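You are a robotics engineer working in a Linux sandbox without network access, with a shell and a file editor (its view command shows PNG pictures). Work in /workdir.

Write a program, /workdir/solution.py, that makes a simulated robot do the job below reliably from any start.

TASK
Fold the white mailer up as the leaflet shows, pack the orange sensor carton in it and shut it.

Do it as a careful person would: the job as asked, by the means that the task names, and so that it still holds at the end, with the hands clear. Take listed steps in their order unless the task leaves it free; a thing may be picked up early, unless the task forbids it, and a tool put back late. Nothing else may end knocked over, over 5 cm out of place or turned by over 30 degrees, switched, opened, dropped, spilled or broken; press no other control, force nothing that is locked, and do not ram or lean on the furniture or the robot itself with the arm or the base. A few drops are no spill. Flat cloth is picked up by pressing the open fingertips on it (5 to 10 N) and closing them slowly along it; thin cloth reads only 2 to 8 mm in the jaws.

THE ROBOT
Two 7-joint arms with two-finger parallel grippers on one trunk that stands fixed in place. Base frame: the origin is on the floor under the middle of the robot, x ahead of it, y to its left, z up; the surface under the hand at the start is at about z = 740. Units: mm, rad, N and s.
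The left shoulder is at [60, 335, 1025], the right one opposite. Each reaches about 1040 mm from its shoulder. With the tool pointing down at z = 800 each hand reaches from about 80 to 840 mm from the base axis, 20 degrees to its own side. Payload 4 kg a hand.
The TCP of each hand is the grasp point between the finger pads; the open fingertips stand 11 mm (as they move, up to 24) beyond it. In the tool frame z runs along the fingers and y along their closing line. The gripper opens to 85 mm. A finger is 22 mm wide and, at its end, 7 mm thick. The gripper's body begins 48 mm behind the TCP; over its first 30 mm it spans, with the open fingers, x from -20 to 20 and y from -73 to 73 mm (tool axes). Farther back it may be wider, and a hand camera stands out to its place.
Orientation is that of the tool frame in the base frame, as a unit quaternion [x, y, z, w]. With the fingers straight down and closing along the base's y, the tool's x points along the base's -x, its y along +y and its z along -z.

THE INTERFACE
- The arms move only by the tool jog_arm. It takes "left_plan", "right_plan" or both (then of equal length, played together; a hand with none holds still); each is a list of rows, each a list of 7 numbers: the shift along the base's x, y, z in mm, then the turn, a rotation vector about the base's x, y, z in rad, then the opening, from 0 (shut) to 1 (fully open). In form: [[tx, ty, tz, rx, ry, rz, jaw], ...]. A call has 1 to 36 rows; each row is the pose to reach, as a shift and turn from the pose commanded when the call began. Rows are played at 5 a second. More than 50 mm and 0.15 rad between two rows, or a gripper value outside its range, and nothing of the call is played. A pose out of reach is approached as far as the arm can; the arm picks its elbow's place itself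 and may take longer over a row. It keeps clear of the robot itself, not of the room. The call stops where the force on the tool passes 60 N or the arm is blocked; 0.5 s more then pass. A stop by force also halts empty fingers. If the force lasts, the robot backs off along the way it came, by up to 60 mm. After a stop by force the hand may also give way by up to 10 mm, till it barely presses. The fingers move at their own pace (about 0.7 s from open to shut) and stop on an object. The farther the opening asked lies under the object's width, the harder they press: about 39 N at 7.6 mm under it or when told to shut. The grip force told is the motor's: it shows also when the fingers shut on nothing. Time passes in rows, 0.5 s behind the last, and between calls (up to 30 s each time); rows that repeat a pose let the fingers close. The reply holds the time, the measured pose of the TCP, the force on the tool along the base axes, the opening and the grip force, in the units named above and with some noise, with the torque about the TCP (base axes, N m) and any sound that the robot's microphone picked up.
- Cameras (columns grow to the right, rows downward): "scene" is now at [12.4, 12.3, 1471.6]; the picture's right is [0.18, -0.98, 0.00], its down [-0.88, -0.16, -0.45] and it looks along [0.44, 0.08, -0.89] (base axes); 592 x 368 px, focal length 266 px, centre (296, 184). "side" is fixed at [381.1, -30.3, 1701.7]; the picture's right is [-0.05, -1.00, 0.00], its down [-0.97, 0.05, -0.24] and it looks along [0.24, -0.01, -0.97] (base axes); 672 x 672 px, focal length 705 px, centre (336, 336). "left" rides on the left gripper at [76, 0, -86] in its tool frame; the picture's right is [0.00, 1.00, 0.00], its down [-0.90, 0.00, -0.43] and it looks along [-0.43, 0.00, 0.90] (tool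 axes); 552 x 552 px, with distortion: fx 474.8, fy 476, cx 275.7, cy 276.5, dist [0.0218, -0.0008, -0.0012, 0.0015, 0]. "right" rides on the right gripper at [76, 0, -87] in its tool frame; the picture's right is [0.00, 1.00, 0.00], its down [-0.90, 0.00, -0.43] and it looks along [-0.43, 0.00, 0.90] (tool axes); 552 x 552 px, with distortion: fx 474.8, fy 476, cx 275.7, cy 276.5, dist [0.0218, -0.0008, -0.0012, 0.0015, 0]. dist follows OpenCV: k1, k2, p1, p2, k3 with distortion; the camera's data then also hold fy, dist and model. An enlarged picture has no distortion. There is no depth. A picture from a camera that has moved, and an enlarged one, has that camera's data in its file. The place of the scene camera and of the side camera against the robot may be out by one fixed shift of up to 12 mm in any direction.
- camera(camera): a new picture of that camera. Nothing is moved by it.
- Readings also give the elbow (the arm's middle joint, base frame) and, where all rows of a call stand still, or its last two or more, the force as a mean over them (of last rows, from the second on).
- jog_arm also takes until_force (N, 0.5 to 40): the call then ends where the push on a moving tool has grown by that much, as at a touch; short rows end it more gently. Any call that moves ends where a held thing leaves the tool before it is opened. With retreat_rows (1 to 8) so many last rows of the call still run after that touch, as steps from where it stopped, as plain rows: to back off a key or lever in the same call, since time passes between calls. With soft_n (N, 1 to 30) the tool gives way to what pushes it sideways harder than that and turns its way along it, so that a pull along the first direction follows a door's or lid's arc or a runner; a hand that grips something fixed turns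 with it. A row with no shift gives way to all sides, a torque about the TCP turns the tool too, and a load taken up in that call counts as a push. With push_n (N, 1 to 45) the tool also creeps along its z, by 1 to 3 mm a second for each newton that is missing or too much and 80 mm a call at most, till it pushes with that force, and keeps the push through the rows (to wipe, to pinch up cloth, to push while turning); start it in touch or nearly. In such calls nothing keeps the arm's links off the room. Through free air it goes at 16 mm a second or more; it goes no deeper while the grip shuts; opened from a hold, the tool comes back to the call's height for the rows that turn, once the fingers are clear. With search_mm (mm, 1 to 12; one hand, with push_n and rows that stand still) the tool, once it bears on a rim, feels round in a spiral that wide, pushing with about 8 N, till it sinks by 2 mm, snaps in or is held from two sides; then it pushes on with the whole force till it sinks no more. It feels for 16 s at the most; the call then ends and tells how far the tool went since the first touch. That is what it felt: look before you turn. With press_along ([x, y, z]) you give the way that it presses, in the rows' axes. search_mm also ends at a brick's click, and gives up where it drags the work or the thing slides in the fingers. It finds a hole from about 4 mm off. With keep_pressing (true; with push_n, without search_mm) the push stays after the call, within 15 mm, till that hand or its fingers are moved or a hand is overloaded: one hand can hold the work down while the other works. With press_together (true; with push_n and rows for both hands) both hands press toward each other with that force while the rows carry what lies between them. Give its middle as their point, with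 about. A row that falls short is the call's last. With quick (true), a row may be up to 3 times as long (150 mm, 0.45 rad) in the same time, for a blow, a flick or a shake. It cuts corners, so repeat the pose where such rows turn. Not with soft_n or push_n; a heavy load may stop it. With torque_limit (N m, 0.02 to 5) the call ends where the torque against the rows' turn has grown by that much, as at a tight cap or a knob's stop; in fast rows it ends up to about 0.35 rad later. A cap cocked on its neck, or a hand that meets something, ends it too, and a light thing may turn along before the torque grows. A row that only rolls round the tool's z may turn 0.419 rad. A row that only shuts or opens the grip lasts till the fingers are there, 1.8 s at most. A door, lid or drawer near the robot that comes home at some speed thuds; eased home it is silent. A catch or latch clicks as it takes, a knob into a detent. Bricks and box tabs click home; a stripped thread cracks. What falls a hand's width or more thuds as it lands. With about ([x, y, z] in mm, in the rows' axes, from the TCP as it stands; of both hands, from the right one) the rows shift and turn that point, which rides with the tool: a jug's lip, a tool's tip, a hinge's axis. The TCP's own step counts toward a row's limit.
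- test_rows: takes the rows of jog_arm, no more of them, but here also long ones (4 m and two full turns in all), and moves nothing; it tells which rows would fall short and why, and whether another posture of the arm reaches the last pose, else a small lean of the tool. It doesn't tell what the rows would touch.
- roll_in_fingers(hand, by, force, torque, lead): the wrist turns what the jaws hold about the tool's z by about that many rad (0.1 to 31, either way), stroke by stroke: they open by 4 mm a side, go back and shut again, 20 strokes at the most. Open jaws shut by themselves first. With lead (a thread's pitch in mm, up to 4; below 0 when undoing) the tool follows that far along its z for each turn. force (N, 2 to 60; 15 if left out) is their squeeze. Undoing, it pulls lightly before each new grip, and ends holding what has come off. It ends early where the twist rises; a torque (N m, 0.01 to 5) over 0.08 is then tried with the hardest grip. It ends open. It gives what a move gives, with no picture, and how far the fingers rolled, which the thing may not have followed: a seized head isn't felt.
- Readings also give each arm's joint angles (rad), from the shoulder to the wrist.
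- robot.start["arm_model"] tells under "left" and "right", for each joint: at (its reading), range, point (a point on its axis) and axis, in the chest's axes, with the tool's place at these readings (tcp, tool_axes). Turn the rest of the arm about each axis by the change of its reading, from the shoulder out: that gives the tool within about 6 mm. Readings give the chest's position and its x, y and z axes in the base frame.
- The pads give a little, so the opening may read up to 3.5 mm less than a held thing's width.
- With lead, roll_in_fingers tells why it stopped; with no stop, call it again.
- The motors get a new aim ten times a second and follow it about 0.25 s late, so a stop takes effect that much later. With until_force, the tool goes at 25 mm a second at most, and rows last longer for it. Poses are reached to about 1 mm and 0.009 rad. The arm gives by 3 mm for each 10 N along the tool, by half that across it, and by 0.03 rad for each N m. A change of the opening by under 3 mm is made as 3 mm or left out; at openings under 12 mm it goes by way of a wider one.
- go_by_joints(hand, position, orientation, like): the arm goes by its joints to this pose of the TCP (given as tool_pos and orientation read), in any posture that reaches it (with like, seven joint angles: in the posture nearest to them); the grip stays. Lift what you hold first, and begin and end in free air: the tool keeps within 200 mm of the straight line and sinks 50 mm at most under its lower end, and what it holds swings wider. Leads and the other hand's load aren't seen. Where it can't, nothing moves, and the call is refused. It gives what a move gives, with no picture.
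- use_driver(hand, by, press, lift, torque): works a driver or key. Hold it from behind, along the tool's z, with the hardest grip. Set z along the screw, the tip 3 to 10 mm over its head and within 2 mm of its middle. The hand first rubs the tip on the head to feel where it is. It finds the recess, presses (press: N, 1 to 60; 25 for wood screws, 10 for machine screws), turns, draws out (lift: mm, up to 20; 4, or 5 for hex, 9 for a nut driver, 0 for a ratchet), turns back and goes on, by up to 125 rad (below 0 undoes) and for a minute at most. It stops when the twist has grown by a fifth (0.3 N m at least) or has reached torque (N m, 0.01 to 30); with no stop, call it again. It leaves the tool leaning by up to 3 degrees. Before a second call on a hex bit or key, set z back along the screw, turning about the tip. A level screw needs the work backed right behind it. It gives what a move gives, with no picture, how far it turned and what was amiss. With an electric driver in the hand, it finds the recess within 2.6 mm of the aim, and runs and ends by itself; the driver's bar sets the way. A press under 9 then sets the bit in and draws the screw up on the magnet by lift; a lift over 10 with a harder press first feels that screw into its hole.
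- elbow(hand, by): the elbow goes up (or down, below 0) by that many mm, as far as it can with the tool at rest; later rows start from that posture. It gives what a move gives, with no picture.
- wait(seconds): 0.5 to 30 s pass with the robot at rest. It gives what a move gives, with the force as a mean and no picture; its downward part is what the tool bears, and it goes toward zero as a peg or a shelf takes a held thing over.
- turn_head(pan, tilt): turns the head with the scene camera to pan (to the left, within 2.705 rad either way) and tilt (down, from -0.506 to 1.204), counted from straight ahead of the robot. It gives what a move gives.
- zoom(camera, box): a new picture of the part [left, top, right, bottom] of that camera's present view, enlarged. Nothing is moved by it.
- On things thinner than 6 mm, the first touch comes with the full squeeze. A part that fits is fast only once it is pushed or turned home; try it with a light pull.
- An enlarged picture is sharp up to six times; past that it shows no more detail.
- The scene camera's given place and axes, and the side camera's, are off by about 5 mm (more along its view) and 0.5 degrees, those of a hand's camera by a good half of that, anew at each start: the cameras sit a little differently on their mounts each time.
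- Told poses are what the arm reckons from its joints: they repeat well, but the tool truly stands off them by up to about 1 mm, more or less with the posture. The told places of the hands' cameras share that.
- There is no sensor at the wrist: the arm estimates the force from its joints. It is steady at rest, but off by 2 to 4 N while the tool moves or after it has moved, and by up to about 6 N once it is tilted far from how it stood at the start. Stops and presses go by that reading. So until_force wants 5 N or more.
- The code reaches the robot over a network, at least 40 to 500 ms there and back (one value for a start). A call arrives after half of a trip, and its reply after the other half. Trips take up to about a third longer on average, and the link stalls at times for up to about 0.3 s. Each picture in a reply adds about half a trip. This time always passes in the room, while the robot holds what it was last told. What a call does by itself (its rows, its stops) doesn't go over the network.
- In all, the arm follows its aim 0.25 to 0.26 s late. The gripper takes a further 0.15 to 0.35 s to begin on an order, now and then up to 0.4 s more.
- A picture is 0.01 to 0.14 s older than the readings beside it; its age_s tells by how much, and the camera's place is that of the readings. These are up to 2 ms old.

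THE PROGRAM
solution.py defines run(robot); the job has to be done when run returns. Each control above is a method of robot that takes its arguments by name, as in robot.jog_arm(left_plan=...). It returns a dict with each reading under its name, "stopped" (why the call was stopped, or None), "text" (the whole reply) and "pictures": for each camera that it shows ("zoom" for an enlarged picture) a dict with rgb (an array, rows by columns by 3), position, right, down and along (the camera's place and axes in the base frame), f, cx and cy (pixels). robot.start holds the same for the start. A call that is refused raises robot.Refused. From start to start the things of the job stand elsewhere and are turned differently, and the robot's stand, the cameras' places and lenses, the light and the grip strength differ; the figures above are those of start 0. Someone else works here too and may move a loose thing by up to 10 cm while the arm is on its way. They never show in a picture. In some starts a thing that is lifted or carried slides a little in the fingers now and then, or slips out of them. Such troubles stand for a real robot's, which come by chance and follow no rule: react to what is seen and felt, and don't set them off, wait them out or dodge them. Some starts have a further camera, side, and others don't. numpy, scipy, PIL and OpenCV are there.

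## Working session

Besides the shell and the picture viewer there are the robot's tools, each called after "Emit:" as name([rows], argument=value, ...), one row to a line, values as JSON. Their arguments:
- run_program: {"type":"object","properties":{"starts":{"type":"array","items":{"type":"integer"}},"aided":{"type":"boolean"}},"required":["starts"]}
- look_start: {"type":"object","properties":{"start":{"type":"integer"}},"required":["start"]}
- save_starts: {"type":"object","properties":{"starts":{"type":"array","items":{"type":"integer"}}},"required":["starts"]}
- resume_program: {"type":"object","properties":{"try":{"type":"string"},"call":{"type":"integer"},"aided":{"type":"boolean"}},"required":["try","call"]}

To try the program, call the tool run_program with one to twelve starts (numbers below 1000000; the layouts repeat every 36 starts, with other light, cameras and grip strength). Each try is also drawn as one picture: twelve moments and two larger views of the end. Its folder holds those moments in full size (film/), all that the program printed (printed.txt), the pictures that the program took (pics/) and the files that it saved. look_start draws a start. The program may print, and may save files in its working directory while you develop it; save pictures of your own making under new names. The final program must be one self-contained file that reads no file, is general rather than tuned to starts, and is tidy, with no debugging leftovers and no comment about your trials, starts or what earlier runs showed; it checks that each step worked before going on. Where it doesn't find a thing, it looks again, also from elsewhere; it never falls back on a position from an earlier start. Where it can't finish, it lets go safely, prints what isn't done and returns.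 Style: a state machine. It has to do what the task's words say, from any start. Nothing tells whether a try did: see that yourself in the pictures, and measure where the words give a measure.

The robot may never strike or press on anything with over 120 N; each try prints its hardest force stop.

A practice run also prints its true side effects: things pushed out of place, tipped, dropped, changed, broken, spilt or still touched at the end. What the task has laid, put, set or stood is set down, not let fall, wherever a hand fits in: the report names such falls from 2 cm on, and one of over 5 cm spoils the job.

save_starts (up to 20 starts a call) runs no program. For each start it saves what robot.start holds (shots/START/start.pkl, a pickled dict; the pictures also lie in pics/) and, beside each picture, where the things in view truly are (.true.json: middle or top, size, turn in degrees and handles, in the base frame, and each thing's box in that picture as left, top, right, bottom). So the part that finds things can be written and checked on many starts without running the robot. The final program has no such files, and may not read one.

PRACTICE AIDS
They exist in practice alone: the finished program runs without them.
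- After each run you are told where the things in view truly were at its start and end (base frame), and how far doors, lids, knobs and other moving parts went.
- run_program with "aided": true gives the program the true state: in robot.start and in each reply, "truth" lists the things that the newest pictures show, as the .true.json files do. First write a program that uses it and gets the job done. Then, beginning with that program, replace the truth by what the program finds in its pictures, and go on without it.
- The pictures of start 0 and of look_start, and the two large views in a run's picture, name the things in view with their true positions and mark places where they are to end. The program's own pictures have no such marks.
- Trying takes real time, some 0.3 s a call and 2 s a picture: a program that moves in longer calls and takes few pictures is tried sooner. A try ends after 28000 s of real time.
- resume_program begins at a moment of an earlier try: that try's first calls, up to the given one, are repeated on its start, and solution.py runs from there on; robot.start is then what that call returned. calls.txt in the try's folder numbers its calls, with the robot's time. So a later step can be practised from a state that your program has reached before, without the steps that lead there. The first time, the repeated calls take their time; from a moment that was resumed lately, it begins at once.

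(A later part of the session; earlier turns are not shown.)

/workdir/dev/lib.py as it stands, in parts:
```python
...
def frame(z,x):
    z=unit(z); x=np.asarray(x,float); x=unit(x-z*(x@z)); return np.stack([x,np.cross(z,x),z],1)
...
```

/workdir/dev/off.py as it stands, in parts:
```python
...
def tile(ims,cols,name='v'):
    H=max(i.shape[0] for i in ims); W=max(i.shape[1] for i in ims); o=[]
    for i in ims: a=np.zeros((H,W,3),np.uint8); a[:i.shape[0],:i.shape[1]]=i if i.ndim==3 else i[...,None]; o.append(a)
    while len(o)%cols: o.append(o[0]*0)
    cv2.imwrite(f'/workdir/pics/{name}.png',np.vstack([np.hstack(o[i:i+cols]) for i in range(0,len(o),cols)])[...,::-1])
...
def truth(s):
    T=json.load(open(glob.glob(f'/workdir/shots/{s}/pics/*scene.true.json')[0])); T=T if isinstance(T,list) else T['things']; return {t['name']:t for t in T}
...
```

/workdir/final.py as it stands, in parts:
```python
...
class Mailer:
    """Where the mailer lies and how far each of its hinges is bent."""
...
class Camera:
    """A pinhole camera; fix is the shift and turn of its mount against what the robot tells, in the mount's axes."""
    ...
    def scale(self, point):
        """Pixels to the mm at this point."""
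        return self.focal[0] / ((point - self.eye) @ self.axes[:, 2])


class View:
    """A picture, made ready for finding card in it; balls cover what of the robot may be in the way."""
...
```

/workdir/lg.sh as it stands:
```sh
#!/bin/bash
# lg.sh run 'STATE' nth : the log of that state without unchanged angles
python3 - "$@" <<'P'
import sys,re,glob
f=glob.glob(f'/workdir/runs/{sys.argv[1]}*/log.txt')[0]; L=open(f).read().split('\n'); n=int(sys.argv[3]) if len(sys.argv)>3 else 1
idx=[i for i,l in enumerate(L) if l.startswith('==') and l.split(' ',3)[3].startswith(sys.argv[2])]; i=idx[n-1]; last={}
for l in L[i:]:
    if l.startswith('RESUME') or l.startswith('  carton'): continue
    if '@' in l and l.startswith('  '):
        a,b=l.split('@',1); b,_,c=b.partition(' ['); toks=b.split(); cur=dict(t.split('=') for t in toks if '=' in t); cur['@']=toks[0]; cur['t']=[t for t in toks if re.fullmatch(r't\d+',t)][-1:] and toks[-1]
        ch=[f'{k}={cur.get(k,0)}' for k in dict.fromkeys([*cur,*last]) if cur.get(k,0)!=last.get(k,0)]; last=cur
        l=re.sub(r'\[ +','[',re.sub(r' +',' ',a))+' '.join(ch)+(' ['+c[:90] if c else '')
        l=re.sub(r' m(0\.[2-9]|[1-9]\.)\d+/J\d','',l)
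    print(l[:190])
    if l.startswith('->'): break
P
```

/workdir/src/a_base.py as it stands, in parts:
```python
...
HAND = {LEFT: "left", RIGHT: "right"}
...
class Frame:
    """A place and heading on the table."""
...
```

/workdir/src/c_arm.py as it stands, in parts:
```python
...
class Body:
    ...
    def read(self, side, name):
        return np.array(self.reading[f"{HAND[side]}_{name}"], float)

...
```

```bash
cd /workdir; for s in 0 25 33 4 20 19; do cp runs/052_start$s/log.txt data/log_052_$s.txt; cp runs/052_start$s/looks.pkl data/looks_052_$s.pkl; done; du -sh data; ./lg.sh 052_start0 "BEND_FLAPS" 1; ./lg.sh 052_start25 "STEER 0" 1; ./lg.sh 052_start4 "STEER 0" 1; ./lg.sh 052_start0 "LOCK_SIDE 1" 1
```

```text
251M	data
== 362 781 BEND_FLAPS
 363 788 L(1 2 1|54.5) R(-1 -0 1|30.7) l[-160 53 117] fr=90 ba=89 li=-2 tu=-12 Lfe=89 Lbe=89 Lo=90 Lr=93 Li=87 Rfe=89 Rbe=89 Ro=90 Rr=92 Ri=87 @=432,-42,-90.0 t=t0
 365 791 L(1 2 2|32.5) R(-1 -0 1|30.7) l[-52 66 117] @=434,-44,-91.0 li=0
SETBACK the fingers don't have the lid
== 365 791 WITHDRAW
 366 793 L(0 1 1|32.5) R(-1 -1 0|30.7) l[-128 66 160] 
 367 797 L(-0 1 -0|29.3) R(0 0 1|30.7) l[-442 -12 276] r[358 -12 276] 
== 367 797 INSPECT
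->  BEND_FLAPS @434,-44,-91.0 fr=90 ba=89 tu=-12 Lfe=89 Lbe=89 Lo=90 Lr=93 Li=87 Rfe=89 Rbe=89 Ro=90 Rr=92 Ri=87 packed
== 53 112 STEER 0
 54 118 L(-1 1 1|29.9) R(1 -2 -0|58.0) r[28 -80 83] fr=38 @=638,-162,-60.0 t=t0
 56 121 L(-1 1 1|29.9) R(1 -2 -0|58.0) r[28 -81 14] 
 57 122 L(-0 1 1|29.9) R(1 -1 -0|32.0) r[28 -80 14] 
 58 124 L(-1 2 1|29.9) R(0 0 -0|25.9) r[27 -75 16] fr=39 @=643,-159,-60.0
 59 126 L(-1 2 1|29.9) R(-2 -1 3|20.2) r[27 -68 21] fr=42 @=651,-154,-60.0
 60 127 L(-0 1 1|29.9) R(-4 -2 9|15.1) r[28 -60 27] fr=51 @=655,-152,-60.0
 61 129 L(-0 1 1|29.9) R(2 0 16|7.2) r[28 -46 33] fr=76 @=652,-154,-60.0
 62 130 L(-0 1 1|29.9) R(2 0 16|7.2) r[28 -46 33] 
SETBACK the fingers don't have the flap
== 62 130 WITHDRAW
 63 134 L(-1 1 1|29.9) R(0 -0 1|32.0) r[27 -55 119] fr=41 @=661,-149,-60.0
 64 138 L(-2 0 1|29.9) R(0 -0 0|29.2) l[-596 92 277] r[97 -307 277] 
== 64 138 INSPECT
->  STEER 0 @661,-149,-60.0 fr=41 
== 39 63 STEER 0
 40 70 L(1 2 0|54.8) R(1 -0 -1|30.0) l[26 -98 92] fr=44 @=472,-153,-173.0 t=t0
 41 71 L(-1 2 -0|54.8) R(1 -0 -1|30.0) l[29 -78 85] 
 43 72 L(2 2 1|54.8) R(1 -0 -1|30.0) l[28 -78 15] 
 44 74 L(2 2 -0|28.8) R(1 -0 -1|30.0) l[28 -78 14] 
 45 75 L(1 3 2|22.8) R(1 -0 -1|30.0) l[28 -72 19] fr=45 @=473,-161,-173.0
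 46 76 L(1 2 5|17.5) R(1 -0 -1|30.0) l[27 -63 23] fr=54 @=475,-165,-173.0
 47 78 L(1 1 10|9.2) R(1 -0 -1|30.0) l[27 -52 27] fr=74 @=474,-164,-173.0
 48 79 L(1 3 9|7.5) R(1 -0 -1|30.0) l[27 -49 27] fr=78
 49 80 L(1 3 9|7.5) R(1 0 -1|30.0) l[27 -49 27] 
SETBACK the fingers don't have the flap
== 49 80 WITHDRAW
 50 82 L(0 1 -1|32.0) R(1 -0 -1|30.0) l[28 -54 119] fr=44 @=474,-177,-173.0
 51 88 L(1 -1 -2|29.2) R(1 0 -1|30.0) l[-14 -534 269] r[81 238 276] 
 52 88 L(1 1 -0|29.2) R(1 -1 -0|30.0) l[-16 -555 275] r[81 239 276] 
== 52 88 INSPECT
->  STEER 0 @474,-177,-173.0 fr=44 
== 262 578 LOCK_SIDE 1
 263 584 L(-0 2 0|29.9) R(0 0 1|29.9) l[-55 -52 110] fr=87 ba=86 li=8 tu=-4 Lfe=92 Lbe=91 Lo=48 Li=26 Rfe=90 Rbe=91 Ro=48 Ri=27 @=429,-42,-90.0 t=t0
 265 588 L(1 3 2|2.9) R(-0 -0 2|29.9) l[-55 -51 32] fr=90 ba=85 @=430,-41,-90.0
 266 590 L(-1 6 23|2.9) R(-0 -0 2|29.9) l[-55 -50 32] 
 268 594 L(-1 5 23|2.9) R(-0 -1 1|0.0) r[185 -11 130] @=430,-42,-90.0
 269 596 L(-1 4 22|2.9) R(-2 -5 4|0.0) r[90 -9 68] Li=25 Rfe=96 Rbe=94 Ro=91 Rr=15 Ri=49
 270 596 L(-1 5 22|2.9) R(-0 -4 6|0.0) r[86 -8 65] Rbe=95 Rr=21 Ri=65
 271 598 L(-1 5 21|2.9) R(-2 -5 10|0.0) r[82 -8 62] Rfe=98 Rr=54 Ri=40
 272 599 L(-1 4 21|2.9) R(-1 -7 14|0.0) r[80 -8 58] Rfe=102 Rbe=98 Rr=87 Ri=29
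 273 600 L(-1 4 19|2.9) R(-3 -7 23|0.0) r[80 -8 57] Rfe=104 Rr=92 Ri=26
 274 606 L(-2 6 21|2.9) R(-3 -7 23|0.0) Rr=93 @=431,-41,-90.0
 275 610 L(-2 5 20|2.9) R(0 0 0|0.0) r[170 -9 130] Ro=52 Rr=54 @=431,-42,-90.0
 276 615 L(-1 4 21|2.9) R(1 0 0|62.1) r[182 -11 128] 
 277 619 L(-2 4 22|2.9) R(0 0 0|62.1) r[191 -13 125] Lbe=90
 278 620 L(-1 4 20|2.9) R(-1 -0 2|62.1) r[191 -11 62] Rfe=90
 279 625 L(-2 3 23|2.9) R(-0 2 7|62.9) r[87 -11 48] Rbe=97 Ro=78 Rr=56 Ri=63
 280 626 L(-0 5 20|2.9) R(-1 0 7|53.1) r[82 -11 47] Rbe=98 Ro=79 Rr=53 Ri=67
 281 628 L(0 4 22|2.9) R(1 1 6|45.5) r[77 -11 46] Rbe=99 Ro=80 Rr=56 Ri=65
 282 629 L(0 4 23|2.9) R(-0 -1 2|38.0) r[75 -11 42] Rbe=91 Ro=85 Rr=71 Ri=53
 283 630 L(0 4 23|2.9) R(1 2 2|38.0) r[75 -12 26] ba=88 Rfe=89 Rbe=89 Ro=87 Rr=84 Ri=56
 284 631 L(-0 5 24|2.9) R(-1 1 4|30.4) r[76 -11 22] Ro=88 Rr=87 Ri=62
 285 632 L(-0 5 23|2.9) R(-1 3 2|20.3) r[81 -11 21] Ro=89 Rr=90 Ri=73 @=431,-43,-90.0
 286 634 L(1 1 18|2.9) R(-0 4 2|15.9) r[83 -11 22] Rr=78 Ri=91
 287 636 L(0 2 21|2.9) R(-0 -1 -3|9.3) r[86 -11 24] Rfe=90 Rbe=90 Ro=90 Rr=69 Ri=111
 288 637 L(0 1 23|2.9) R(1 8 -5|9.3) r[87 -11 23] @=431,-44,-90.0
 289 638 L(0 0 22|2.9) R(-1 5 -0|14.8) r[90 -11 23] Rr=72 Ri=108
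 290 640 L(0 0 20|2.9) R(-1 4 4|14.8) r[90 -11 14] Rfe=89 Rbe=89 Rr=82 Ri=98 ['heard: click']
 291 641 L(-0 -0 20|2.9) R(0 2 0|29.6) r[85 -11 90] fr=91 li=6 Rfe=90 Rr=81 @=432,-44,-90.0 t=t1
 292 645 L(-1 2 23|2.9) R(-0 -0 0|0.0) r[82 -10 94] m0.18/J7 
 293 646 L(-1 1 22|2.9) R(-1 0 2|0.0) r[82 -10 64] 
 294 648 L(0 2 20|2.9) R(-1 -1 21|0.0) r[81 -9 57] fr=90 Rbe=90 Rr=92 Ri=87 t=t0
 295 649 L(0 2 23|2.9) R(-1 2 -0|0.0) r[83 -10 110] m0.16/J7 Rfe=89
== 295 649 WITHDRAW
 296 651 L(0 2 22|2.9) R(0 0 -2|0.0) r[83 -27 206] m0.06/J7 ba=89
 297 654 L(1 2 0|28.1) R(0 0 -1|0.0) l[-75 -53 114] @=431,-43,-90.0
 298 660 L(0 1 0|30.7) R(1 2 1|29.9) l[-295 -26 212] r[249 -17 248] Rbe=89
 299 664 L(1 1 2|30.7) R(-0 -0 1|29.9) l[-442 -10 276] r[357 -10 276] 
== 299 664 INSPECT
->  LOCK_SIDE 1 @431,-43,-90.0 fr=90 ba=89 li=6 tu=-4 Lfe=92 Lbe=90 Lo=48 Li=25 Rfe=89 Rbe=89 Ro=90 Rr=92 Ri=87 
```

View /workdir/runs/052_start19/film.png

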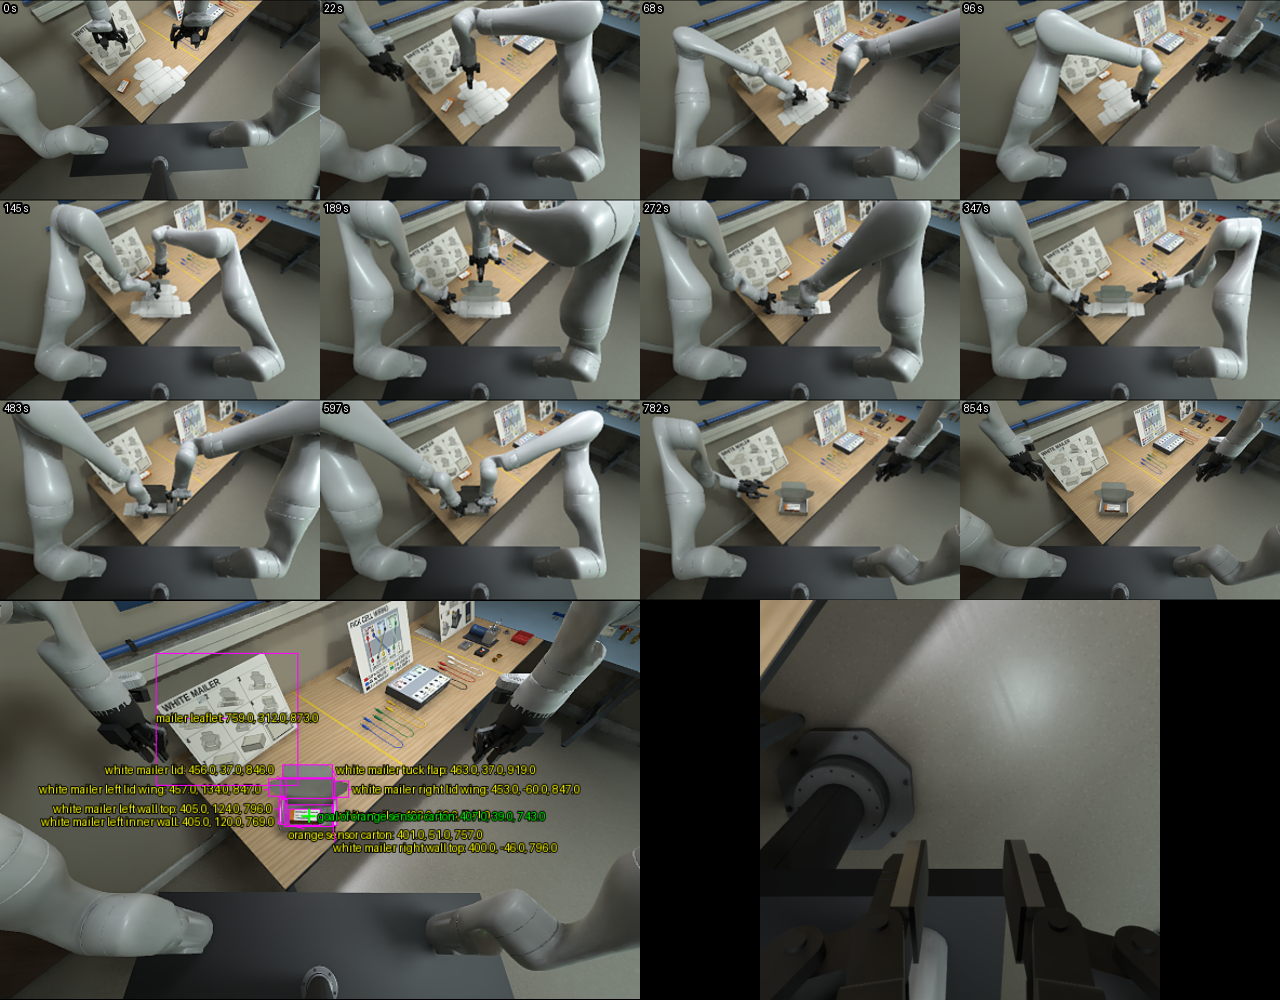

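```bash
cd /workdir; cat >> dev/off.py <<'P'
def load(f):
    o=[];f=open(f,'rb')
    while True:
        try:o.append(pickle.load(f))
        except EOFError: return o
P
cat > t1.py <<'P'
exec(open('dev/off.py').read())
last=None
for r in load('data/looks_052_19.pkl'):
    t=r['T'].get('mailer leaflet'); k=t and (t['centre'],t['yaw'])
    if k!=last or 'mailer leaflet' in r['fresh']: print(r['call'],r['state'],k,end=' | ')
    last=k
P
python3 t1.py | cut -c1-1500; echo; grep -n "^stations\|^->" data/log_052_19.txt | cut -c1-120; cat dev/dry2.py | head -70; OMP_NUM_THREADS=1 python3 dev/dry2.py fine 19 34 13
```

```text
8 SURVEY ([743.0, 279.0, 873.0], -38.0) | 8 SURVEY ([743.0, 279.0, 873.0], -38.0) | 18 SURVEY ([743.0, 279.0, 873.0], -38.0) | 20 INSPECT ([743.0, 279.0, 873.0], -38.0) | 23 PARK ([743.0, 279.0, 873.0], -38.0) | 32 INSPECT ([743.0, 279.0, 873.0], -38.0) | 33 INSPECT ([743.0, 279.0, 873.0], -38.0) | 51 INSPECT ([743.0, 279.0, 873.0], -38.0) | 70 INSPECT ([743.0, 279.0, 873.0], -38.0) | 86 INSPECT ([743.0, 279.0, 873.0], -38.0) | 102 INSPECT ([743.0, 279.0, 873.0], -38.0) | 119 INSPECT ([743.0, 279.0, 873.0], -38.0) | 138 INSPECT ([743.0, 279.0, 873.0], -38.0) | 150 INSPECT ([743.0, 279.0, 873.0], -38.0) | 176 INSPECT ([743.0, 279.0, 873.0], -38.0) | 203 INSPECT ([743.0, 279.0, 873.0], -38.0) | 227 INSPECT ([743.0, 279.0, 873.0], -38.0) | 250 INSPECT ([743.0, 279.0, 873.0], -38.0) | 289 INSPECT ([743.0, 279.0, 873.0], -38.0) | 328 INSPECT ([743.0, 279.0, 873.0], -38.0) | 336 PACK ([743.0, 279.0, 873.0], -38.0) | 350 INSPECT ([759.0, 312.0, 873.0], -42.0) | 353 INSPECT ([759.0, 312.0, 873.0], -42.0) | 353 INSPECT ([759.0, 312.0, 873.0], -42.0) | 353 INSPECT ([759.0, 312.0, 873.0], -42.0) | 359 INSPECT ([759.0, 312.0, 873.0], -42.0) | 365 INSPECT ([759.0, 312.0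, 873.0], -42.0) | 371 INSPECT ([759.0, 312.0, 873.0], -42.0) | 377 INSPECT ([759.0, 312.0, 873.0], -42.0) | 387 INSPECT ([759.0, 312.0, 873.0], -42.0) | 393 INSPECT ([759.0, 312.0, 873.0], -42.0) | 

11:stations [array([415. ,   0. ,  -1.6]), array([400. ,  40. ,  -1.6])] front [ 4.8  3.8 -5.  -6.9 -2.9  3.6]
14:->  SURVEY @436,-41,-53.0  
30:->  PARK @436,-41,-53.0  
51:->  LIFT front @438,-41,-53.0 fr=42 
73:->  STEER 0 @413,-3,-90.0 fr=44 
91:->  LIFT tuck @413,-3,-90.0 fr=44 tu=40 
109:->  SWING @413,-3,-90.0 fr=44 ba=78 li=9 tu=-2 
128:->  CREASE 1 @412,-3,-90.0 fr=44 ba=91 li=9 tu=-2 Lbe=-18 Rbe=-18 
149:->  CREASE -1 @417,-2,-89.0 fr=91 ba=90 li=8 tu=-2 Lfe=-22 Lbe=-18 Rfe=-22 Rbe=-18 
164:->  STEER 1 @400,39,-90.0 fr=90 ba=86 li=8 tu=-2 Lfe=-22 Lbe=-18 Rfe=-22 Rbe=-18 
192:->  FOLD_EARS 1 @400,40,-90.0 fr=86 ba=87 li=8 tu=-2 Lfe=-22 Lbe=-18 Rfe=89 Rbe=90 
221:->  FOLD_EARS -1 @401,41,-90.0 fr=86 ba=87 li=7 tu=-3 Lfe=91 Lbe=91 Rfe=89 Rbe=90 
247:->  RAISE_SIDE 1 @401,39,-90.0 fr=86 ba=87 li=7 tu=-3 Lfe=91 Lbe=90 Rfe=89 Rbe=90 Ro=47 Ri=24 
272:->  RAISE_SIDE -1 @402,40,-90.0 fr=86 ba=86 li=7 tu=-3 Lfe=91 Lbe=90 Lo=48 Li=24 Rfe=89 Rbe=90 Ro=47 Ri=24 
313:->  LOCK_SIDE 1 @402,39,-91.0 fr=90 ba=89 li=7 tu=-4 Lfe=91 Lbe=90 Lo=47 Li=24 Rfe=89 Rbe=89 Ro=90 Rr=93 Ri=86 
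354:->  LOCK_SIDE -1 @404,40,-91.0 fr=90 ba=89 li=7 tu=-4 Lfe=89 Lbe=89 Lo=90 Lr=93 Li=86 Rfe=89 Rbe=89 Ro=90 Rr=93 Ri=8
379:->  PACK @404,41,-91.0 fr=90 ba=89 li=-2 tu=-11 Lfe=89 Lbe=89 Lo=90 Lr=93 Li=86 Lw=8 Rfe=89 Rbe=89 Ro=90 Rr=93 Ri=86
389:->  BEND_FLAPS @406,39,-92.0 fr=90 ba=89 tu=-11 Lfe=89 Lbe=89 Lo=90 Lr=93 Li=86 Lw=7 Rfe=89 Rbe=89 Ro=90 Rr=93 Ri=86
399:->  BEND_FLAPS @407,38,-94.0 fr=90 ba=89 tu=-11 Lfe=89 Lbe=89 Lo=90 Lr=93 Li=86 Lw=7 Rfe=89 Rbe=89 Ro=90 Rr=93 Ri=86
409:->  BEND_FLAPS @410,37,-96.0 fr=90 ba=89 tu=-11 Lfe=89 Lbe=89 Lo=90 Lr=93 Li=86 Lw=7 Rfe=89 Rbe=89 Ro=90 Rr=93 Ri=86
419:->  BEND_FLAPS @411,36,-98.0 fr=90 ba=89 tu=-11 Lfe=89 Lbe=89 Lo=90 Lr=93 Li=86 Lw=7 Rfe=89 Rbe=89 Ro=90 Rr=93 Ri=86
432:->  STEER 1 @401,40,-90.0 fr=90 ba=89 tu=-11 Lfe=89 Lbe=89 Lo=90 Lr=93 Li=86 Lw=7 Rfe=89 Rbe=89 Ro=90 Rr=93 Ri=86 pa
442:->  BEND_FLAPS @403,39,-92.0 fr=90 ba=89 tu=-11 Lfe=89 Lbe=89 Lo=90 Lr=93 Li=86 Lw=7 Rfe=89 Rbe=89 Ro=90 Rr=93 Ri=86
exec(open('/workdir/dev/off.py').read())
import sys,functools
from scipy.spatial import cKDTree
A=vec; tip_len=tip_length
src=open('/workdir/dev/coll.py').read(); exec(src[src.index('def boxpts'):src.index('def handpts')])
def handpts(p): return {k:v[::2]@p.axes.T+p.at for k,v in hand(round(p.jaw)).items()}
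DENSE=vec(*[(x,y,1.5) for x in np.arange(-207,207,3) for y in np.arange(-107,255,3)]); DENSE=DENSE[panel_at(DENSE)>=0]; DP=panel_at(DENSE); PN=list(PANELS)
class Fake:
    class Refused(Exception): pass
    def __init__(s,st):
        s.arms=mkarms(st['arm_model']); s.t=0; s.seen={}; s.free=False; s.job=None; s.last=None
        s.S={k:[Pose(np.array(st[HAND[k]+'_tool_pos']),Rotation.from_quat(st[HAND[k]+'_orientation']).as_matrix(),85),np.array(st[HAND[k]+'_joint angles'])] for k in SIDES}
        s.start=dict(st,**s.reply())
    def reply(s):
        r=dict(clock=s.t,stopped=None,text='')
        for k,(p,q) in s.S.items():
            h=HAND[k]; r.update({h+'_tool_pos':p.at,h+'_orientation':Rotation.from_matrix(p.axes).as_quat(),h+'_gripper_width':p.jaw,h+'_ft_force':np.zeros(3),h+'_joint angles':q})
        return r
    def note(s,k,v): s.seen[k]=min(s.seen.get(k,1e9),v)
    def jog_arm(s,left_plan=None,right_plan=None,**kw):
        W={k:p for k,p in((LEFT,left_plan),(RIGHT,right_plan)) if p}; S0={k:s.S[k][0] for k in W}; m=s.job.mailer
        if m is not s.last: s.last=m; s.tree=cKDTree(m.place(DP,DENSE))
        for i in range(len(next(iter(W.values())))):
            s.t+=0.2
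            for k in W:
                r=W[k][i]; p=Pose(S0[k].at+r[:3],rot(r[3:6])@S0[k].axes,r[6]*FULL_OPENING); h=HAND[k][0]
                assert np.linalg.norm(p.at-s.S[k][0].at)<50 and np.linalg.norm(rotvec(p.axes@s.S[k][0].axes.T))<0.15
                q=s.arms[k].follow(p,s.S[k][1])
                if q is None: s.note(h+'-NOIK'+'t'*s.free,0); q=s.arms[k].reach(p,s.S[k][1]); q=s.S[k][1] if q is None else q
                g=np.minimum(q-s.arms[k].limits[:,0],s.arms[k].limits[:,1]-q)
                if g.min()<0.08: s.note(h+'-J%d'%(g.argmin()+1),g.min())
                s.S[k]=[p,q]
                if FINE:
                  for n,P in handpts(p).items():
                    if not s.free and n in('pad','backing'): continue
                    d,j=s.tree.query(P,distance_upper_bound=7); a=d.argmin()
                    if d[a]<7: s.note(f"{h}{'T'*s.free}-{n}/{PN[DP[j[a]]]}",d[a]-1.5)
                    if P[:,2].min()<TABLE_Z+4: s.note(f'{h}-{n}/table',P[:,2].min()-TABLE_Z)
                g=s.job.planner.table.room(hand_balls(p))
                if g<5: s.note(h+'-leaflet',g)
            g=ball_gap(*[s.arms[k].balls(s.S[k][1],s.S[k][0]) for k in SIDES])
            if g<0:
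                a,b=[np.concatenate(list(handpts(s.S[k][0]).values()))[::2] for k in SIDES]; d=cKDTree(a).query(b,distance_upper_bound=30)[0].min()
                s.note('balls',g)
                if d<15: s.note('HANDS'+'t'*s.free,d)
        s.t+=0.8; return s.reply()
    def wait(s,seconds): s.t+=seconds+0.3; return s.reply()
Eyes.mailer=lambda self,m,h=():m
Eyes.carton=lambda self,m,c:c
Job.check_grip=lambda *a:None
_travel=Body.travel
def travel(self,*a):
    self.robot.free=True
    try: _travel(self,*a)
    finally: self.robot.free=False
Body.travel=travel
maps=pickle.load(open('/workdir/data/maps.pkl','rb')); FINE=sys.argv[1]=='fine'
for s in map(int,sys.argv[2:]):
    st=pickle.load(open(f'/workdir/shots/{s}/start.pkl','rb')); mp,cp,td=maps[s]; t=Table.__new__(Table); t.__dict__.update(td)
    r=Fake(st); j=r.job=Job(r); j.mailer=Mailer(Frame(*mp)); j.carton=Carton(Frame(*cp),CARTON); P=j.planner=Planner(j.body.arms,t)
    j.withdraw(); side,poses=P.viewpoints(j.mailer)
    for p in poses: j.travel(side,p)
    j.withdraw(); print(f'--- {s}',r.seen); r.seen={}
    a=P.wall_station(); j.stations=a,P.side_station(a); j.first_flap=P.first_flap(j.mailer,a); j.from_busy=P.busy_area(j.mailer,j.first_flap,*j.stations); t0=time.time()
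    while pend:=list(j.pending()):
        state,part=pend[0]; j.tries[state,part]+=1
        if j.tries[state,part]>3: print('GIVE UP',state,part); break
        try: j.enter(state,part)
        except Setback as e: print('  SETBACK',state.name,part,e)
        if state not in(State.WITHDRAW,State.INSPECT): name=state.name+str(part)
--- 19 {}
55 PARK() 
95 LIFT('front',) r-link/front:-1.2
125 STEER(0,) 
157 LIFT('tuck',) r-link/tuck:-0.4
196 SWING() r-link/tuck:1.5
237 CREASE(1,) r-black/tuck:-1.2 r-link/lid:-1.3 r-palm/lid:-1.5 r-cyl/tuck:-1.0 r-black/lid:-1.3 r-link/(wing1):-1.0
281 CREASE(-1,) r-link/front:-0.4
342 FOLD_EARS(1,) r-black/(inner1):4.5 r-link/(front ear1):-0.5 r-J7:0.1 r-link/(back ear1):-1.0
394 FOLD_EARS(-1,) rT-link/tuck:0.2 rT-black/tuck:-0.5 r-black/tuck:-1.2 r-black/lid:-1.3 l-black/(inner-1):4.5 l-link/(front ear-1):-0.5 l-leaflet:-20.4 l-link/(back ear-1):-1.0
453 RAISE_SIDE(1,) lT-link/tuck:0.2 lT-black/tuck:-0.5 l-black/tuck:-1.2 l-black/lid:-1.3 r-link/(inner1):-1.3 r-black/(wing1):-0.5 r-black/tuck:0.4
512 RAISE_SIDE(-1,) rT-link/tuck:0.2 rT-black/tuck:-0.5 r-black/tuck:-1.2 r-black/lid:-1.3 l-link/(inner-1):-1.3 l-black/(wing-1):-0.5 l-black/tuck:0.3
581 LOCK_SIDE(1,) r-link/tuck:-1.4 r-link/(inner1):-0.6 r-link/(wing1):-1.4 r-black/tuck:-0.8 r-black/lid:-0.9 r-cyl/tuck:1.9 r-black/(wing1):-0.6 r-link/(ridge1):0.2 rT-black/tuck:-1.3 rT-link/tuck:-1.0 r-link/lid:-1.4
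651 LOCK_SIDE(-1,) l-link/tuck:-1.4 l-link/(inner-1):-1.2 l-link/(wing-1):-1.4 balls:-11.5 l-black/tuck:-0.8 l-black/lid:-0.9 l-cyl/tuck:1.9 l-black/(wing-1):-0.6 l-link/(ridge-1):0.2 lT-black/tuck:-1.3 lT-link/tuck:-1.0 l-link/lid:-1.4
691 PACK() l-leaflet:-22.0 l-link/tuck:-1.3 l-link/lid:-1.2 l-palm/tuck:-1.2 l-cyl/tuck:-0.8 l-palm/lid:-1.3 l-vis/tuck:-0.5 l-cyl/lid:-1.0
745 BEND_FLAPS() l-link/(wing-1):-0.5 r-link/(wing1):0.1 l-leaflet:-4.6 r-link/tuck:2.6
792 SHUT() 
end 792 cpu 14
--- 34 {}
43 PARK() 
80 LIFT('front',) r-link/front:-1.2
111 STEER(0,) 
143 LIFT('tuck',) l-link/tuck:-0.4
183 SWING() l-link/tuck:1.5
222 CREASE(1,) l-black/tuck:-1.2 l-link/lid:-1.3 l-palm/lid:-1.5 l-cyl/tuck:-1.1 l-black/lid:-1.3 l-link/(wing-1):-1.0
266 CREASE(-1,) l-link/front:-0.4
312 FOLD_EARS(1,) r-black/(inner1):4.5 r-link/(front ear1):-0.5 r-link/(back ear1):-1.0
358 FOLD_EARS(-1,) l-black/(inner-1):4.5 l-link/(front ear-1):-0.5 l-leaflet:-9.2 l-link/(back ear-1):-1.0
418 RAISE_SIDE(1,) lT-link/tuck:1.6 lT-black/tuck:-0.5 l-black/tuck:-1.2 l-black/lid:-1.3 r-link/(inner1):-1.3 r-black/(wing1):-0.5 r-black/tuck:0.4
477 RAISE_SIDE(-1,) rT-link/tuck:2.3 rT-black/tuck:-0.5 r-black/tuck:-1.2 r-black/lid:-1.3 l-link/(inner-1):-1.3 l-black/(wing-1):-0.5 l-black/tuck:0.3
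546 LOCK_SIDE(1,) r-link/tuck:-1.4 r-link/(inner1):-0.6 r-link/(wing1):-1.4 r-black/tuck:-0.8 r-black/lid:-0.9 r-cyl/tuck:1.9 r-black/(wing1):-0.6 r-link/(ridge1):0.2 rT-black/tuck:-1.3 rT-link/tuck:-1.0 r-link/lid:-1.4
616 LOCK_SIDE(-1,) l-link/tuck:-1.4 l-link/(inner-1):-1.2 l-link/(wing-1):-1.4 balls:-38.7 l-black/tuck:-0.8 l-black/lid:-0.9 l-cyl/tuck:1.9 l-black/(wing-1):-0.6 l-link/(ridge-1):0.2 lT-black/tuck:-1.4 lT-link/tuck:-1.0 l-link/lid:-1.4
657 PACK() l-link/tuck:-1.3 l-link/lid:-1.2 l-palm/tuck:-1.2 l-cyl/tuck:-0.8 l-palm/lid:-1.3 l-vis/tuck:-0.5 l-cyl/lid:-1.0
710 BEND_FLAPS() l-link/(wing-1):-0.5 r-link/(wing1):0.1 r-link/tuck:2.6
758 SHUT() 
end 758 cpu 13
--- 13 {}
41 PARK() 
77 LIFT('front',) l-link/front:-1.2
107 STEER(0,) 
140 LIFT('tuck',) l-link/tuck:-0.4
180 SWING() l-link/tuck:1.5
219 CREASE(1,) l-black/tuck:-1.2 l-link/lid:-1.3 l-palm/lid:-1.5 l-cyl/tuck:-1.1 l-black/lid:-1.3 l-link/(wing-1):-1.0
263 CREASE(-1,) r-link/front:-0.4
319 FOLD_EARS(1,) r-black/(inner1):4.5 r-link/(front ear1):-0.5 r-link/(back ear1):-1.0
375 FOLD_EARS(-1,) l-black/(inner-1):4.5 l-link/(front ear-1):-0.5 l-leaflet:-4.4 l-link/(back ear-1):-1.0
428 RAISE_SIDE(1,) lT-link/tuck:1.9 lT-black/tuck:-0.5 l-black/tuck:-1.2 l-black/lid:-1.3 r-link/(inner1):-1.3 r-black/(wing1):-0.5 r-black/tuck:0.4
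480 RAISE_SIDE(-1,) rT-black/tuck:-0.5 r-black/tuck:-1.2 r-black/lid:-1.3 l-link/(inner-1):-1.3 l-black/(wing-1):-0.5 l-black/tuck:0.3
549 LOCK_SIDE(1,) r-link/tuck:-1.4 r-link/(inner1):-0.6 r-link/(wing1):-1.4 r-black/tuck:-0.8 r-black/lid:-0.9 r-cyl/tuck:1.9 r-black/(wing1):-0.6 r-link/(ridge1):0.2 rT-black/tuck:-0.7 rT-link/tuck:-1.0 r-link/lid:-1.4
619 LOCK_SIDE(-1,) l-link/tuck:-1.4 l-link/(inner-1):-1.2 l-link/(wing-1):-1.4 l-black/tuck:-0.8 l-black/lid:-0.9 l-cyl/tuck:1.9 l-black/(wing-1):-0.6 l-link/(ridge-1):0.2 lT-black/tuck:-1.4 lT-link/tuck:-1.0 l-link/lid:-1.4
661 PACK() r-link/tuck:-1.3 r-link/lid:-1.2 r-palm/tuck:-1.2 r-cyl/tuck:-0.9 r-palm/lid:-1.3 r-vis/tuck:-0.5 r-cyl/lid:-0.9
714 BEND_FLAPS() l-link/(wing-1):-0.5 r-link/(wing1):0.1 r-link/tuck:2.6
761 SHUT() 
end 761 cpu 14
```

```bash
cd /workdir; ./lg.sh 052_start19 "PACK" 1 | cut -c1-130; grep "carton" data/log_052_19.txt | sed -n '3p;5p;19,21p' | cut -c1-100; ./lg.sh 052_start33 "PACK" 1 | cut -c1-130; grep -B1 -A3 "no longer" data/log_052_33.txt | cut -c1-120 | head -5;  grep "^->" data/log_052_33.txt data/log_052_20.txt | cut -c14-100 | head -12
```

```text
== 329 714 PACK
 330 719 L(-0 -0 -0|30.1) R(-1 -0 0|30.7) r[51 -52 109] fr=90 ba=89 li=7 tu=-4 Lfe=89 Lbe=89 Lo=90 Lr=93 Li=86 Rfe=89 Rbe=89 Ro=90
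 332 722 L(-0 -0 -0|30.1) R(-1 -1 3|3.1) r[51 -52 46] 
 333 724 L(-0 -1 -1|30.1) R(-3 -2 22|2.8) r[50 -52 46] 
 335 728 L(-1 -1 -0|70.1) R(-3 -2 21|3.1) l[-85 295 91] 
 337 730 L(-2 0 1|70.1) R(-3 -2 21|3.1) l[-86 295 21] 
 338 733 L(-2 0 0|41.9) R(-3 -2 22|3.1) l[-86 295 14] @=404,41,-91.0
 339 733 L(-1 1 -2|41.9) R(-2 -2 22|3.1) l[-86 295 29] 
 340 735 L(-2 -0 -1|41.9) R(-2 -2 23|3.1) l[-170 295 30] 
 341 742 L(-1 -0 -2|41.9) R(-1 -3 21|3.1) l[-170 -44 29] fr=91 li=8
 342 745 L(-2 -1 -1|41.9) R(-2 -2 19|3.1) l[-11 -46 87] 
 343 746 L(-2 -1 -1|41.9) R(-2 -2 22|3.1) l[-11 -2 83] fr=90 li=-3 tu=-11 Lw=8
 344 748 L(-2 0 -1|41.9) R(-1 -2 23|3.1) l[-11 -2 25] ba=88 li=-8
 345 749 L(-2 0 1|41.9) R(-1 -1 21|3.1) l[-11 -2 18] 
 346 752 L(-1 -0 -1|50.5) R(-2 -2 22|3.1) l[-11 -2 76] ba=89 li=-4
 347 754 L(-2 -1 -0|50.5) R(-2 -2 21|3.1) l[-11 -51 116] li=-2
== 347 754 WITHDRAW
 348 756 L(-2 -1 -0|50.5) R(0 -3 2|27.9) r[95 -52 122] 
 349 762 L(-1 -1 0|30.4) R(-2 0 0|30.7) l[-361 10 276] r[439 24 276] 
== 349 762 INSPECT
  CARTON NOT SEEN
->  PACK @404,41,-91.0 fr=90 ba=89 li=-2 tu=-11 Lfe=89 Lbe=89 Lo=90 Lr=93 Li=86 Lw=8 Rfe=89 Rbe=89 Ro=90 Rr=93 Ri=86 packed
  carton [425.4 220.6] 335 42.0 [426.0, 220.0, 754.0] 154.0
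  carton [425.3 220.5] 335 42.0 [426.0, 220.0, 754.0] 154.0
RESUME {'call': 139, 'fix': [4.83557, 3.81684, -5.00146, -0.00694, -0.00285, 0.0036], 'place': [417.
  carton [700.9 120. ] 314 42.0 [701.0, 119.0, 754.0] 133.0
RESUME {'call': 151, 'fix': [4.83557, 3.81684, -5.00146, -0.00694, -0.00285, 0.0036], 'place': [400.
== 373 811 PACK
 374 817 L(-0 -1 1|29.9) R(-0 -1 -1|31.0) r[51 -52 110] fr=90 ba=89 tu=4 Lfe=89 Lbe=90 Lo=90 Lr=94 Li=86 Rfe=89 Rbe=89 Ro=90 Rr=92
 376 820 L(-0 -1 1|29.9) R(1 -0 -2|2.9) r[51 -51 45] @=435,-22,-89.0
 377 821 L(-0 -1 1|29.9) R(-3 -5 21|3.2) r[51 -50 42] 
 379 826 L(-0 0 1|69.8) R(-2 -4 22|3.2) l[-295 201 107] 
 380 827 L(-1 -1 0|69.8) R(-2 -4 21|3.2) l[-284 220 91] 
  CARTON NOT SEEN
SETBACK the carton is no longer where it was
== 382 827 WITHDRAW
 383 831 L(-1 -1 0|69.8) R(-0 -0 -1|28.1) r[96 -53 117] 
 384 836 L(0 -1 0|29.9) R(1 0 -2|31.0) l[-411 12 260] r[353 -24 263] 
 385 838 L(-0 -0 -0|29.9) R(0 2 -1|31.0) l[-422 -8 276] r[377 -22 276] 
== 385 838 INSPECT
->  PACK @435,-22,-89.0 fr=90 ba=89 tu=4 Lfe=89 Lbe=90 Lo=90 Lr=94 Li=86 Rfe=89 Rbe=89 Ro=90 Rr=92 Ri=87 
  carton [653. 263.] -4 42.0 [653.0, 263.0, 754.0] -4.0
SETBACK the carton is no longer where it was
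== 382 827 WITHDRAW
  383 831 L(-1 -1 0|69.8) R(-0 -0 -1|28.1)  r[ 96 -53 117] m0.32/J4 @435,-22,-89.0 fr=90 ba=89 tu=4 Lfe=89 Lbe=90 Lo=90 
  384 836 L(0 -1 0|29.9) R(1 0 -2|31.0)  l[-411   12  260] m0.79/J6 r[353 -24 263] m0.77/J4 @435,-22,-89.0 fr=90 ba=89 t
33.txt:->  SURVEY @359,-180,-129.0  
33.txt:->  PARK @359,-180,-129.0  
33.txt:->  LIFT front @360,-181,-129.0 fr=42 
33.txt:->  STEER 0 @380,-196,-129.0 fr=42 
33.txt:->  STEER 0 @369,-22,-60.0 fr=42 
33.txt:->  LIFT tuck @369,-22,-60.0 fr=42 tu=41 
33.txt:->  SWING @369,-22,-60.0 fr=42 ba=76 tu=4 
33.txt:->  CREASE 1 @369,-22,-60.0 fr=42 ba=90 tu=4 Lbe=-18 Rbe=-18 
33.txt:->  CREASE -1 @371,-21,-60.0 fr=91 ba=90 tu=4 Lfe=-22 Lbe=-18 Rfe=-22 Rbe=-18 
33.txt:->  STEER 1 @431,-19,-90.0 fr=90 ba=85 tu=4 Lfe=-22 Lbe=-18 Rfe=-22 Rbe=-18 
33.txt:->  STEER 0 @370,-20,-60.0 fr=90 ba=84 tu=4 Lfe=-22 Lbe=-18 Rfe=-22 Rbe=-18 
33.txt:->  CREASE 1 @370,-20,-60.0 fr=88 ba=92 tu=4 Lfe=-22 Lbe=-26 Rfe=-22 Rbe=-26 
```

```bash
cd /workdir; cat > t1.py <<'P'
exec(open('dev/off.py').read())
for s in range(36):
    t=truth(s).get('mailer leaflet')
    if t and s in (19,34,13,33): print(s,{k:v for k,v in t.items() if k!='box'})
R=load('data/looks_052_19.pkl'); ims=[]
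def vw(r):
    p=dict(r['pic']); p['rgb']=cv2.imdecode(p['rgb'],1); return View(Camera(p,r['fix']),r['balls'])
for r in R:
    if r['kind']=='carton' and r['call'] in (351,352,353): print(r['call'],vw(r).camera.size); ims.append(vw(r).camera.picture['rgb'])
for r in load('data/looks_052_33.pkl'):
    if r['kind']=='carton' and r['call'] in (382,): ims.append(vw(r).camera.picture['rgb'])
tile([cv2.resize(i,None,fx=400/max(i.shape),fy=400/max(i.shape),interpolation=cv2.INTER_AREA) for i in ims],3)
P
python3 t1.py; tail -8 dev/dry2.py
```

```text
19 {'name': 'mailer leaflet', 'centre': [743.0, 279.0, 873.0], 'size': [420.0, 193.0, 265.0], 'yaw': -38.0, 'tilt': 0, 'foot_top_z': [740.0, 1005.0]}
33 {'name': 'mailer leaflet', 'centre': [737.0, -35.0, 873.0], 'size': [420.0, 193.0, 265.0], 'yaw': -98.0, 'tilt': 0, 'foot_top_z': [740.0, 1005.0]}
34 {'name': 'mailer leaflet', 'centre': [785.0, 239.0, 873.0], 'size': [420.0, 193.0, 265.0], 'yaw': -36.0, 'tilt': 0, 'foot_top_z': [740.0, 1005.0]}
353 [592. 368.]
353 [592. 368.]
353 [592. 368.]
        if j.tries[state,part]>3: print('GIVE UP',state,part); break
        try: j.enter(state,part)
        except Setback as e: print('  SETBACK',state.name,part,e)
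        if state not in(State.WITHDRAW,State.INSPECT): name=state.name+str(part)
        if state is State.INSPECT:
            if FINE or r.seen: print(f'{r.t:.0f}',name,' '.join(f'{k}:{v:.1f}' for k,v in r.seen.items()).replace("'",'').replace(', ',''),flush=True)
            r.seen={}
    print('end',round(r.t),'cpu',round(time.time()-t0))
```

View /workdir/pics/v.png

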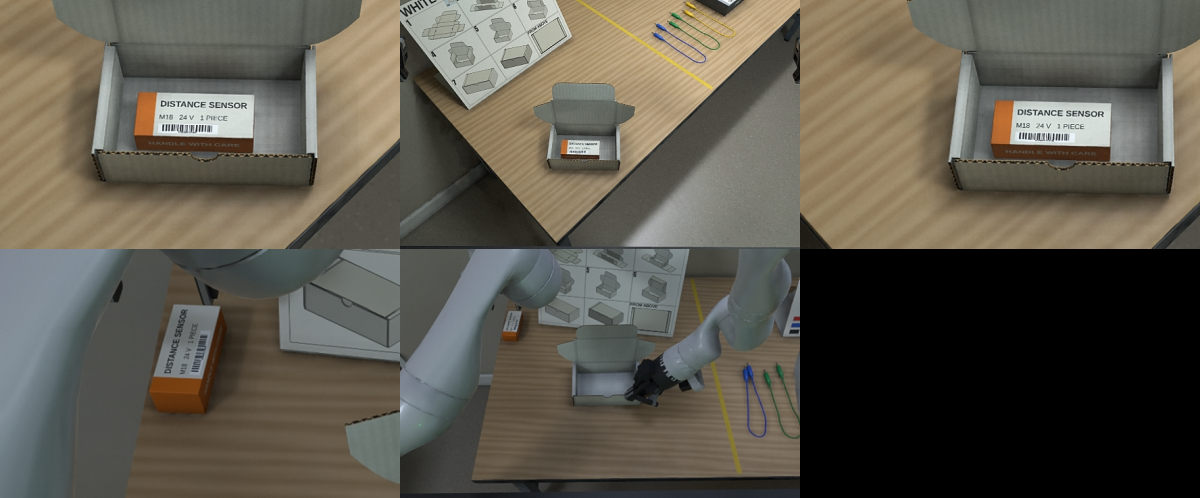

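```bash
cd /workdir; cat >> dev/off.py <<'P'
NAMES = {"front wall": "front", "back wall": "back", "lid": "lid", "tuck flap": "tuck"}
for _s, _w in HAND.items():
    NAMES |= {f"{_w} {a}": (b, _s) for a, b in (("front ear", "front ear"), ("back ear", "back ear"), ("outer wall", "outer"), ("wall top", "ridge"), ("inner wall", "inner"), ("lid wing", "wing"))}
def short(n): return n[:2] if isinstance(n, str) else "LR"[n[1] > 0] + "".join(w[0] for w in n[0].split())
def vw(r):
    p=dict(r['pic']); p['rgb']=cv2.imdecode(p['rgb'],1); return View(Camera(p,r['fix']),r['balls'])
def true_of(r):
    m=r['T']['white mailer']; return Mailer(Frame(*m['centre'][:2],rad(m['yaw'])),{NAMES[n]:t['now'] for n,t in r['T'].items() if n in NAMES})
def prior_of(r): return Mailer(Frame(*r['place']),r['bends'])
P
cat > t1.py <<'P'
exec(open('dev/off.py').read())
R=[r for r in load('data/looks_052_20.pkl') if r['kind']=='mailer']
print([(r['call'],r['state'][:9]) for r in R if r['state']=='INSPECT'],len(R))
I=[r for r in R if r['state']=='INSPECT']
def crop(r):
    im=vw(r).camera.picture['rgb']; return im
tile([crop(I[k]) for k in (6,10,12,13,14,15)],2)
print([I[k]['call'] for k in (6,10,12,13,14,15)],crop(I[6]).shape,vw(I[10]).camera.scale(true_of(I[10]).frame.origin))
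P
python3 t1.py
```

```text
[(20, 'INSPECT'), (32, 'INSPECT'), (50, 'INSPECT'), (65, 'INSPECT'), (85, 'INSPECT'), (103, 'INSPECT'), (119, 'INSPECT'), (136, 'INSPECT'), (155, 'INSPECT'), (174, 'INSPECT'), (200, 'INSPECT'), (226, 'INSPECT'), (249, 'INSPECT'), (271, 'INSPECT'), (310, 'INSPECT'), (348, 'INSPECT'), (370, 'INSPECT'), (379, 'INSPECT'), (385, 'INSPECT'), (391, 'INSPECT'), (401, 'INSPECT'), (407, 'INSPECT'), (413, 'INSPECT')] 57
[119, 200, 249, 271, 310, 348] (368, 592, 3) 1.1779791517749578
```

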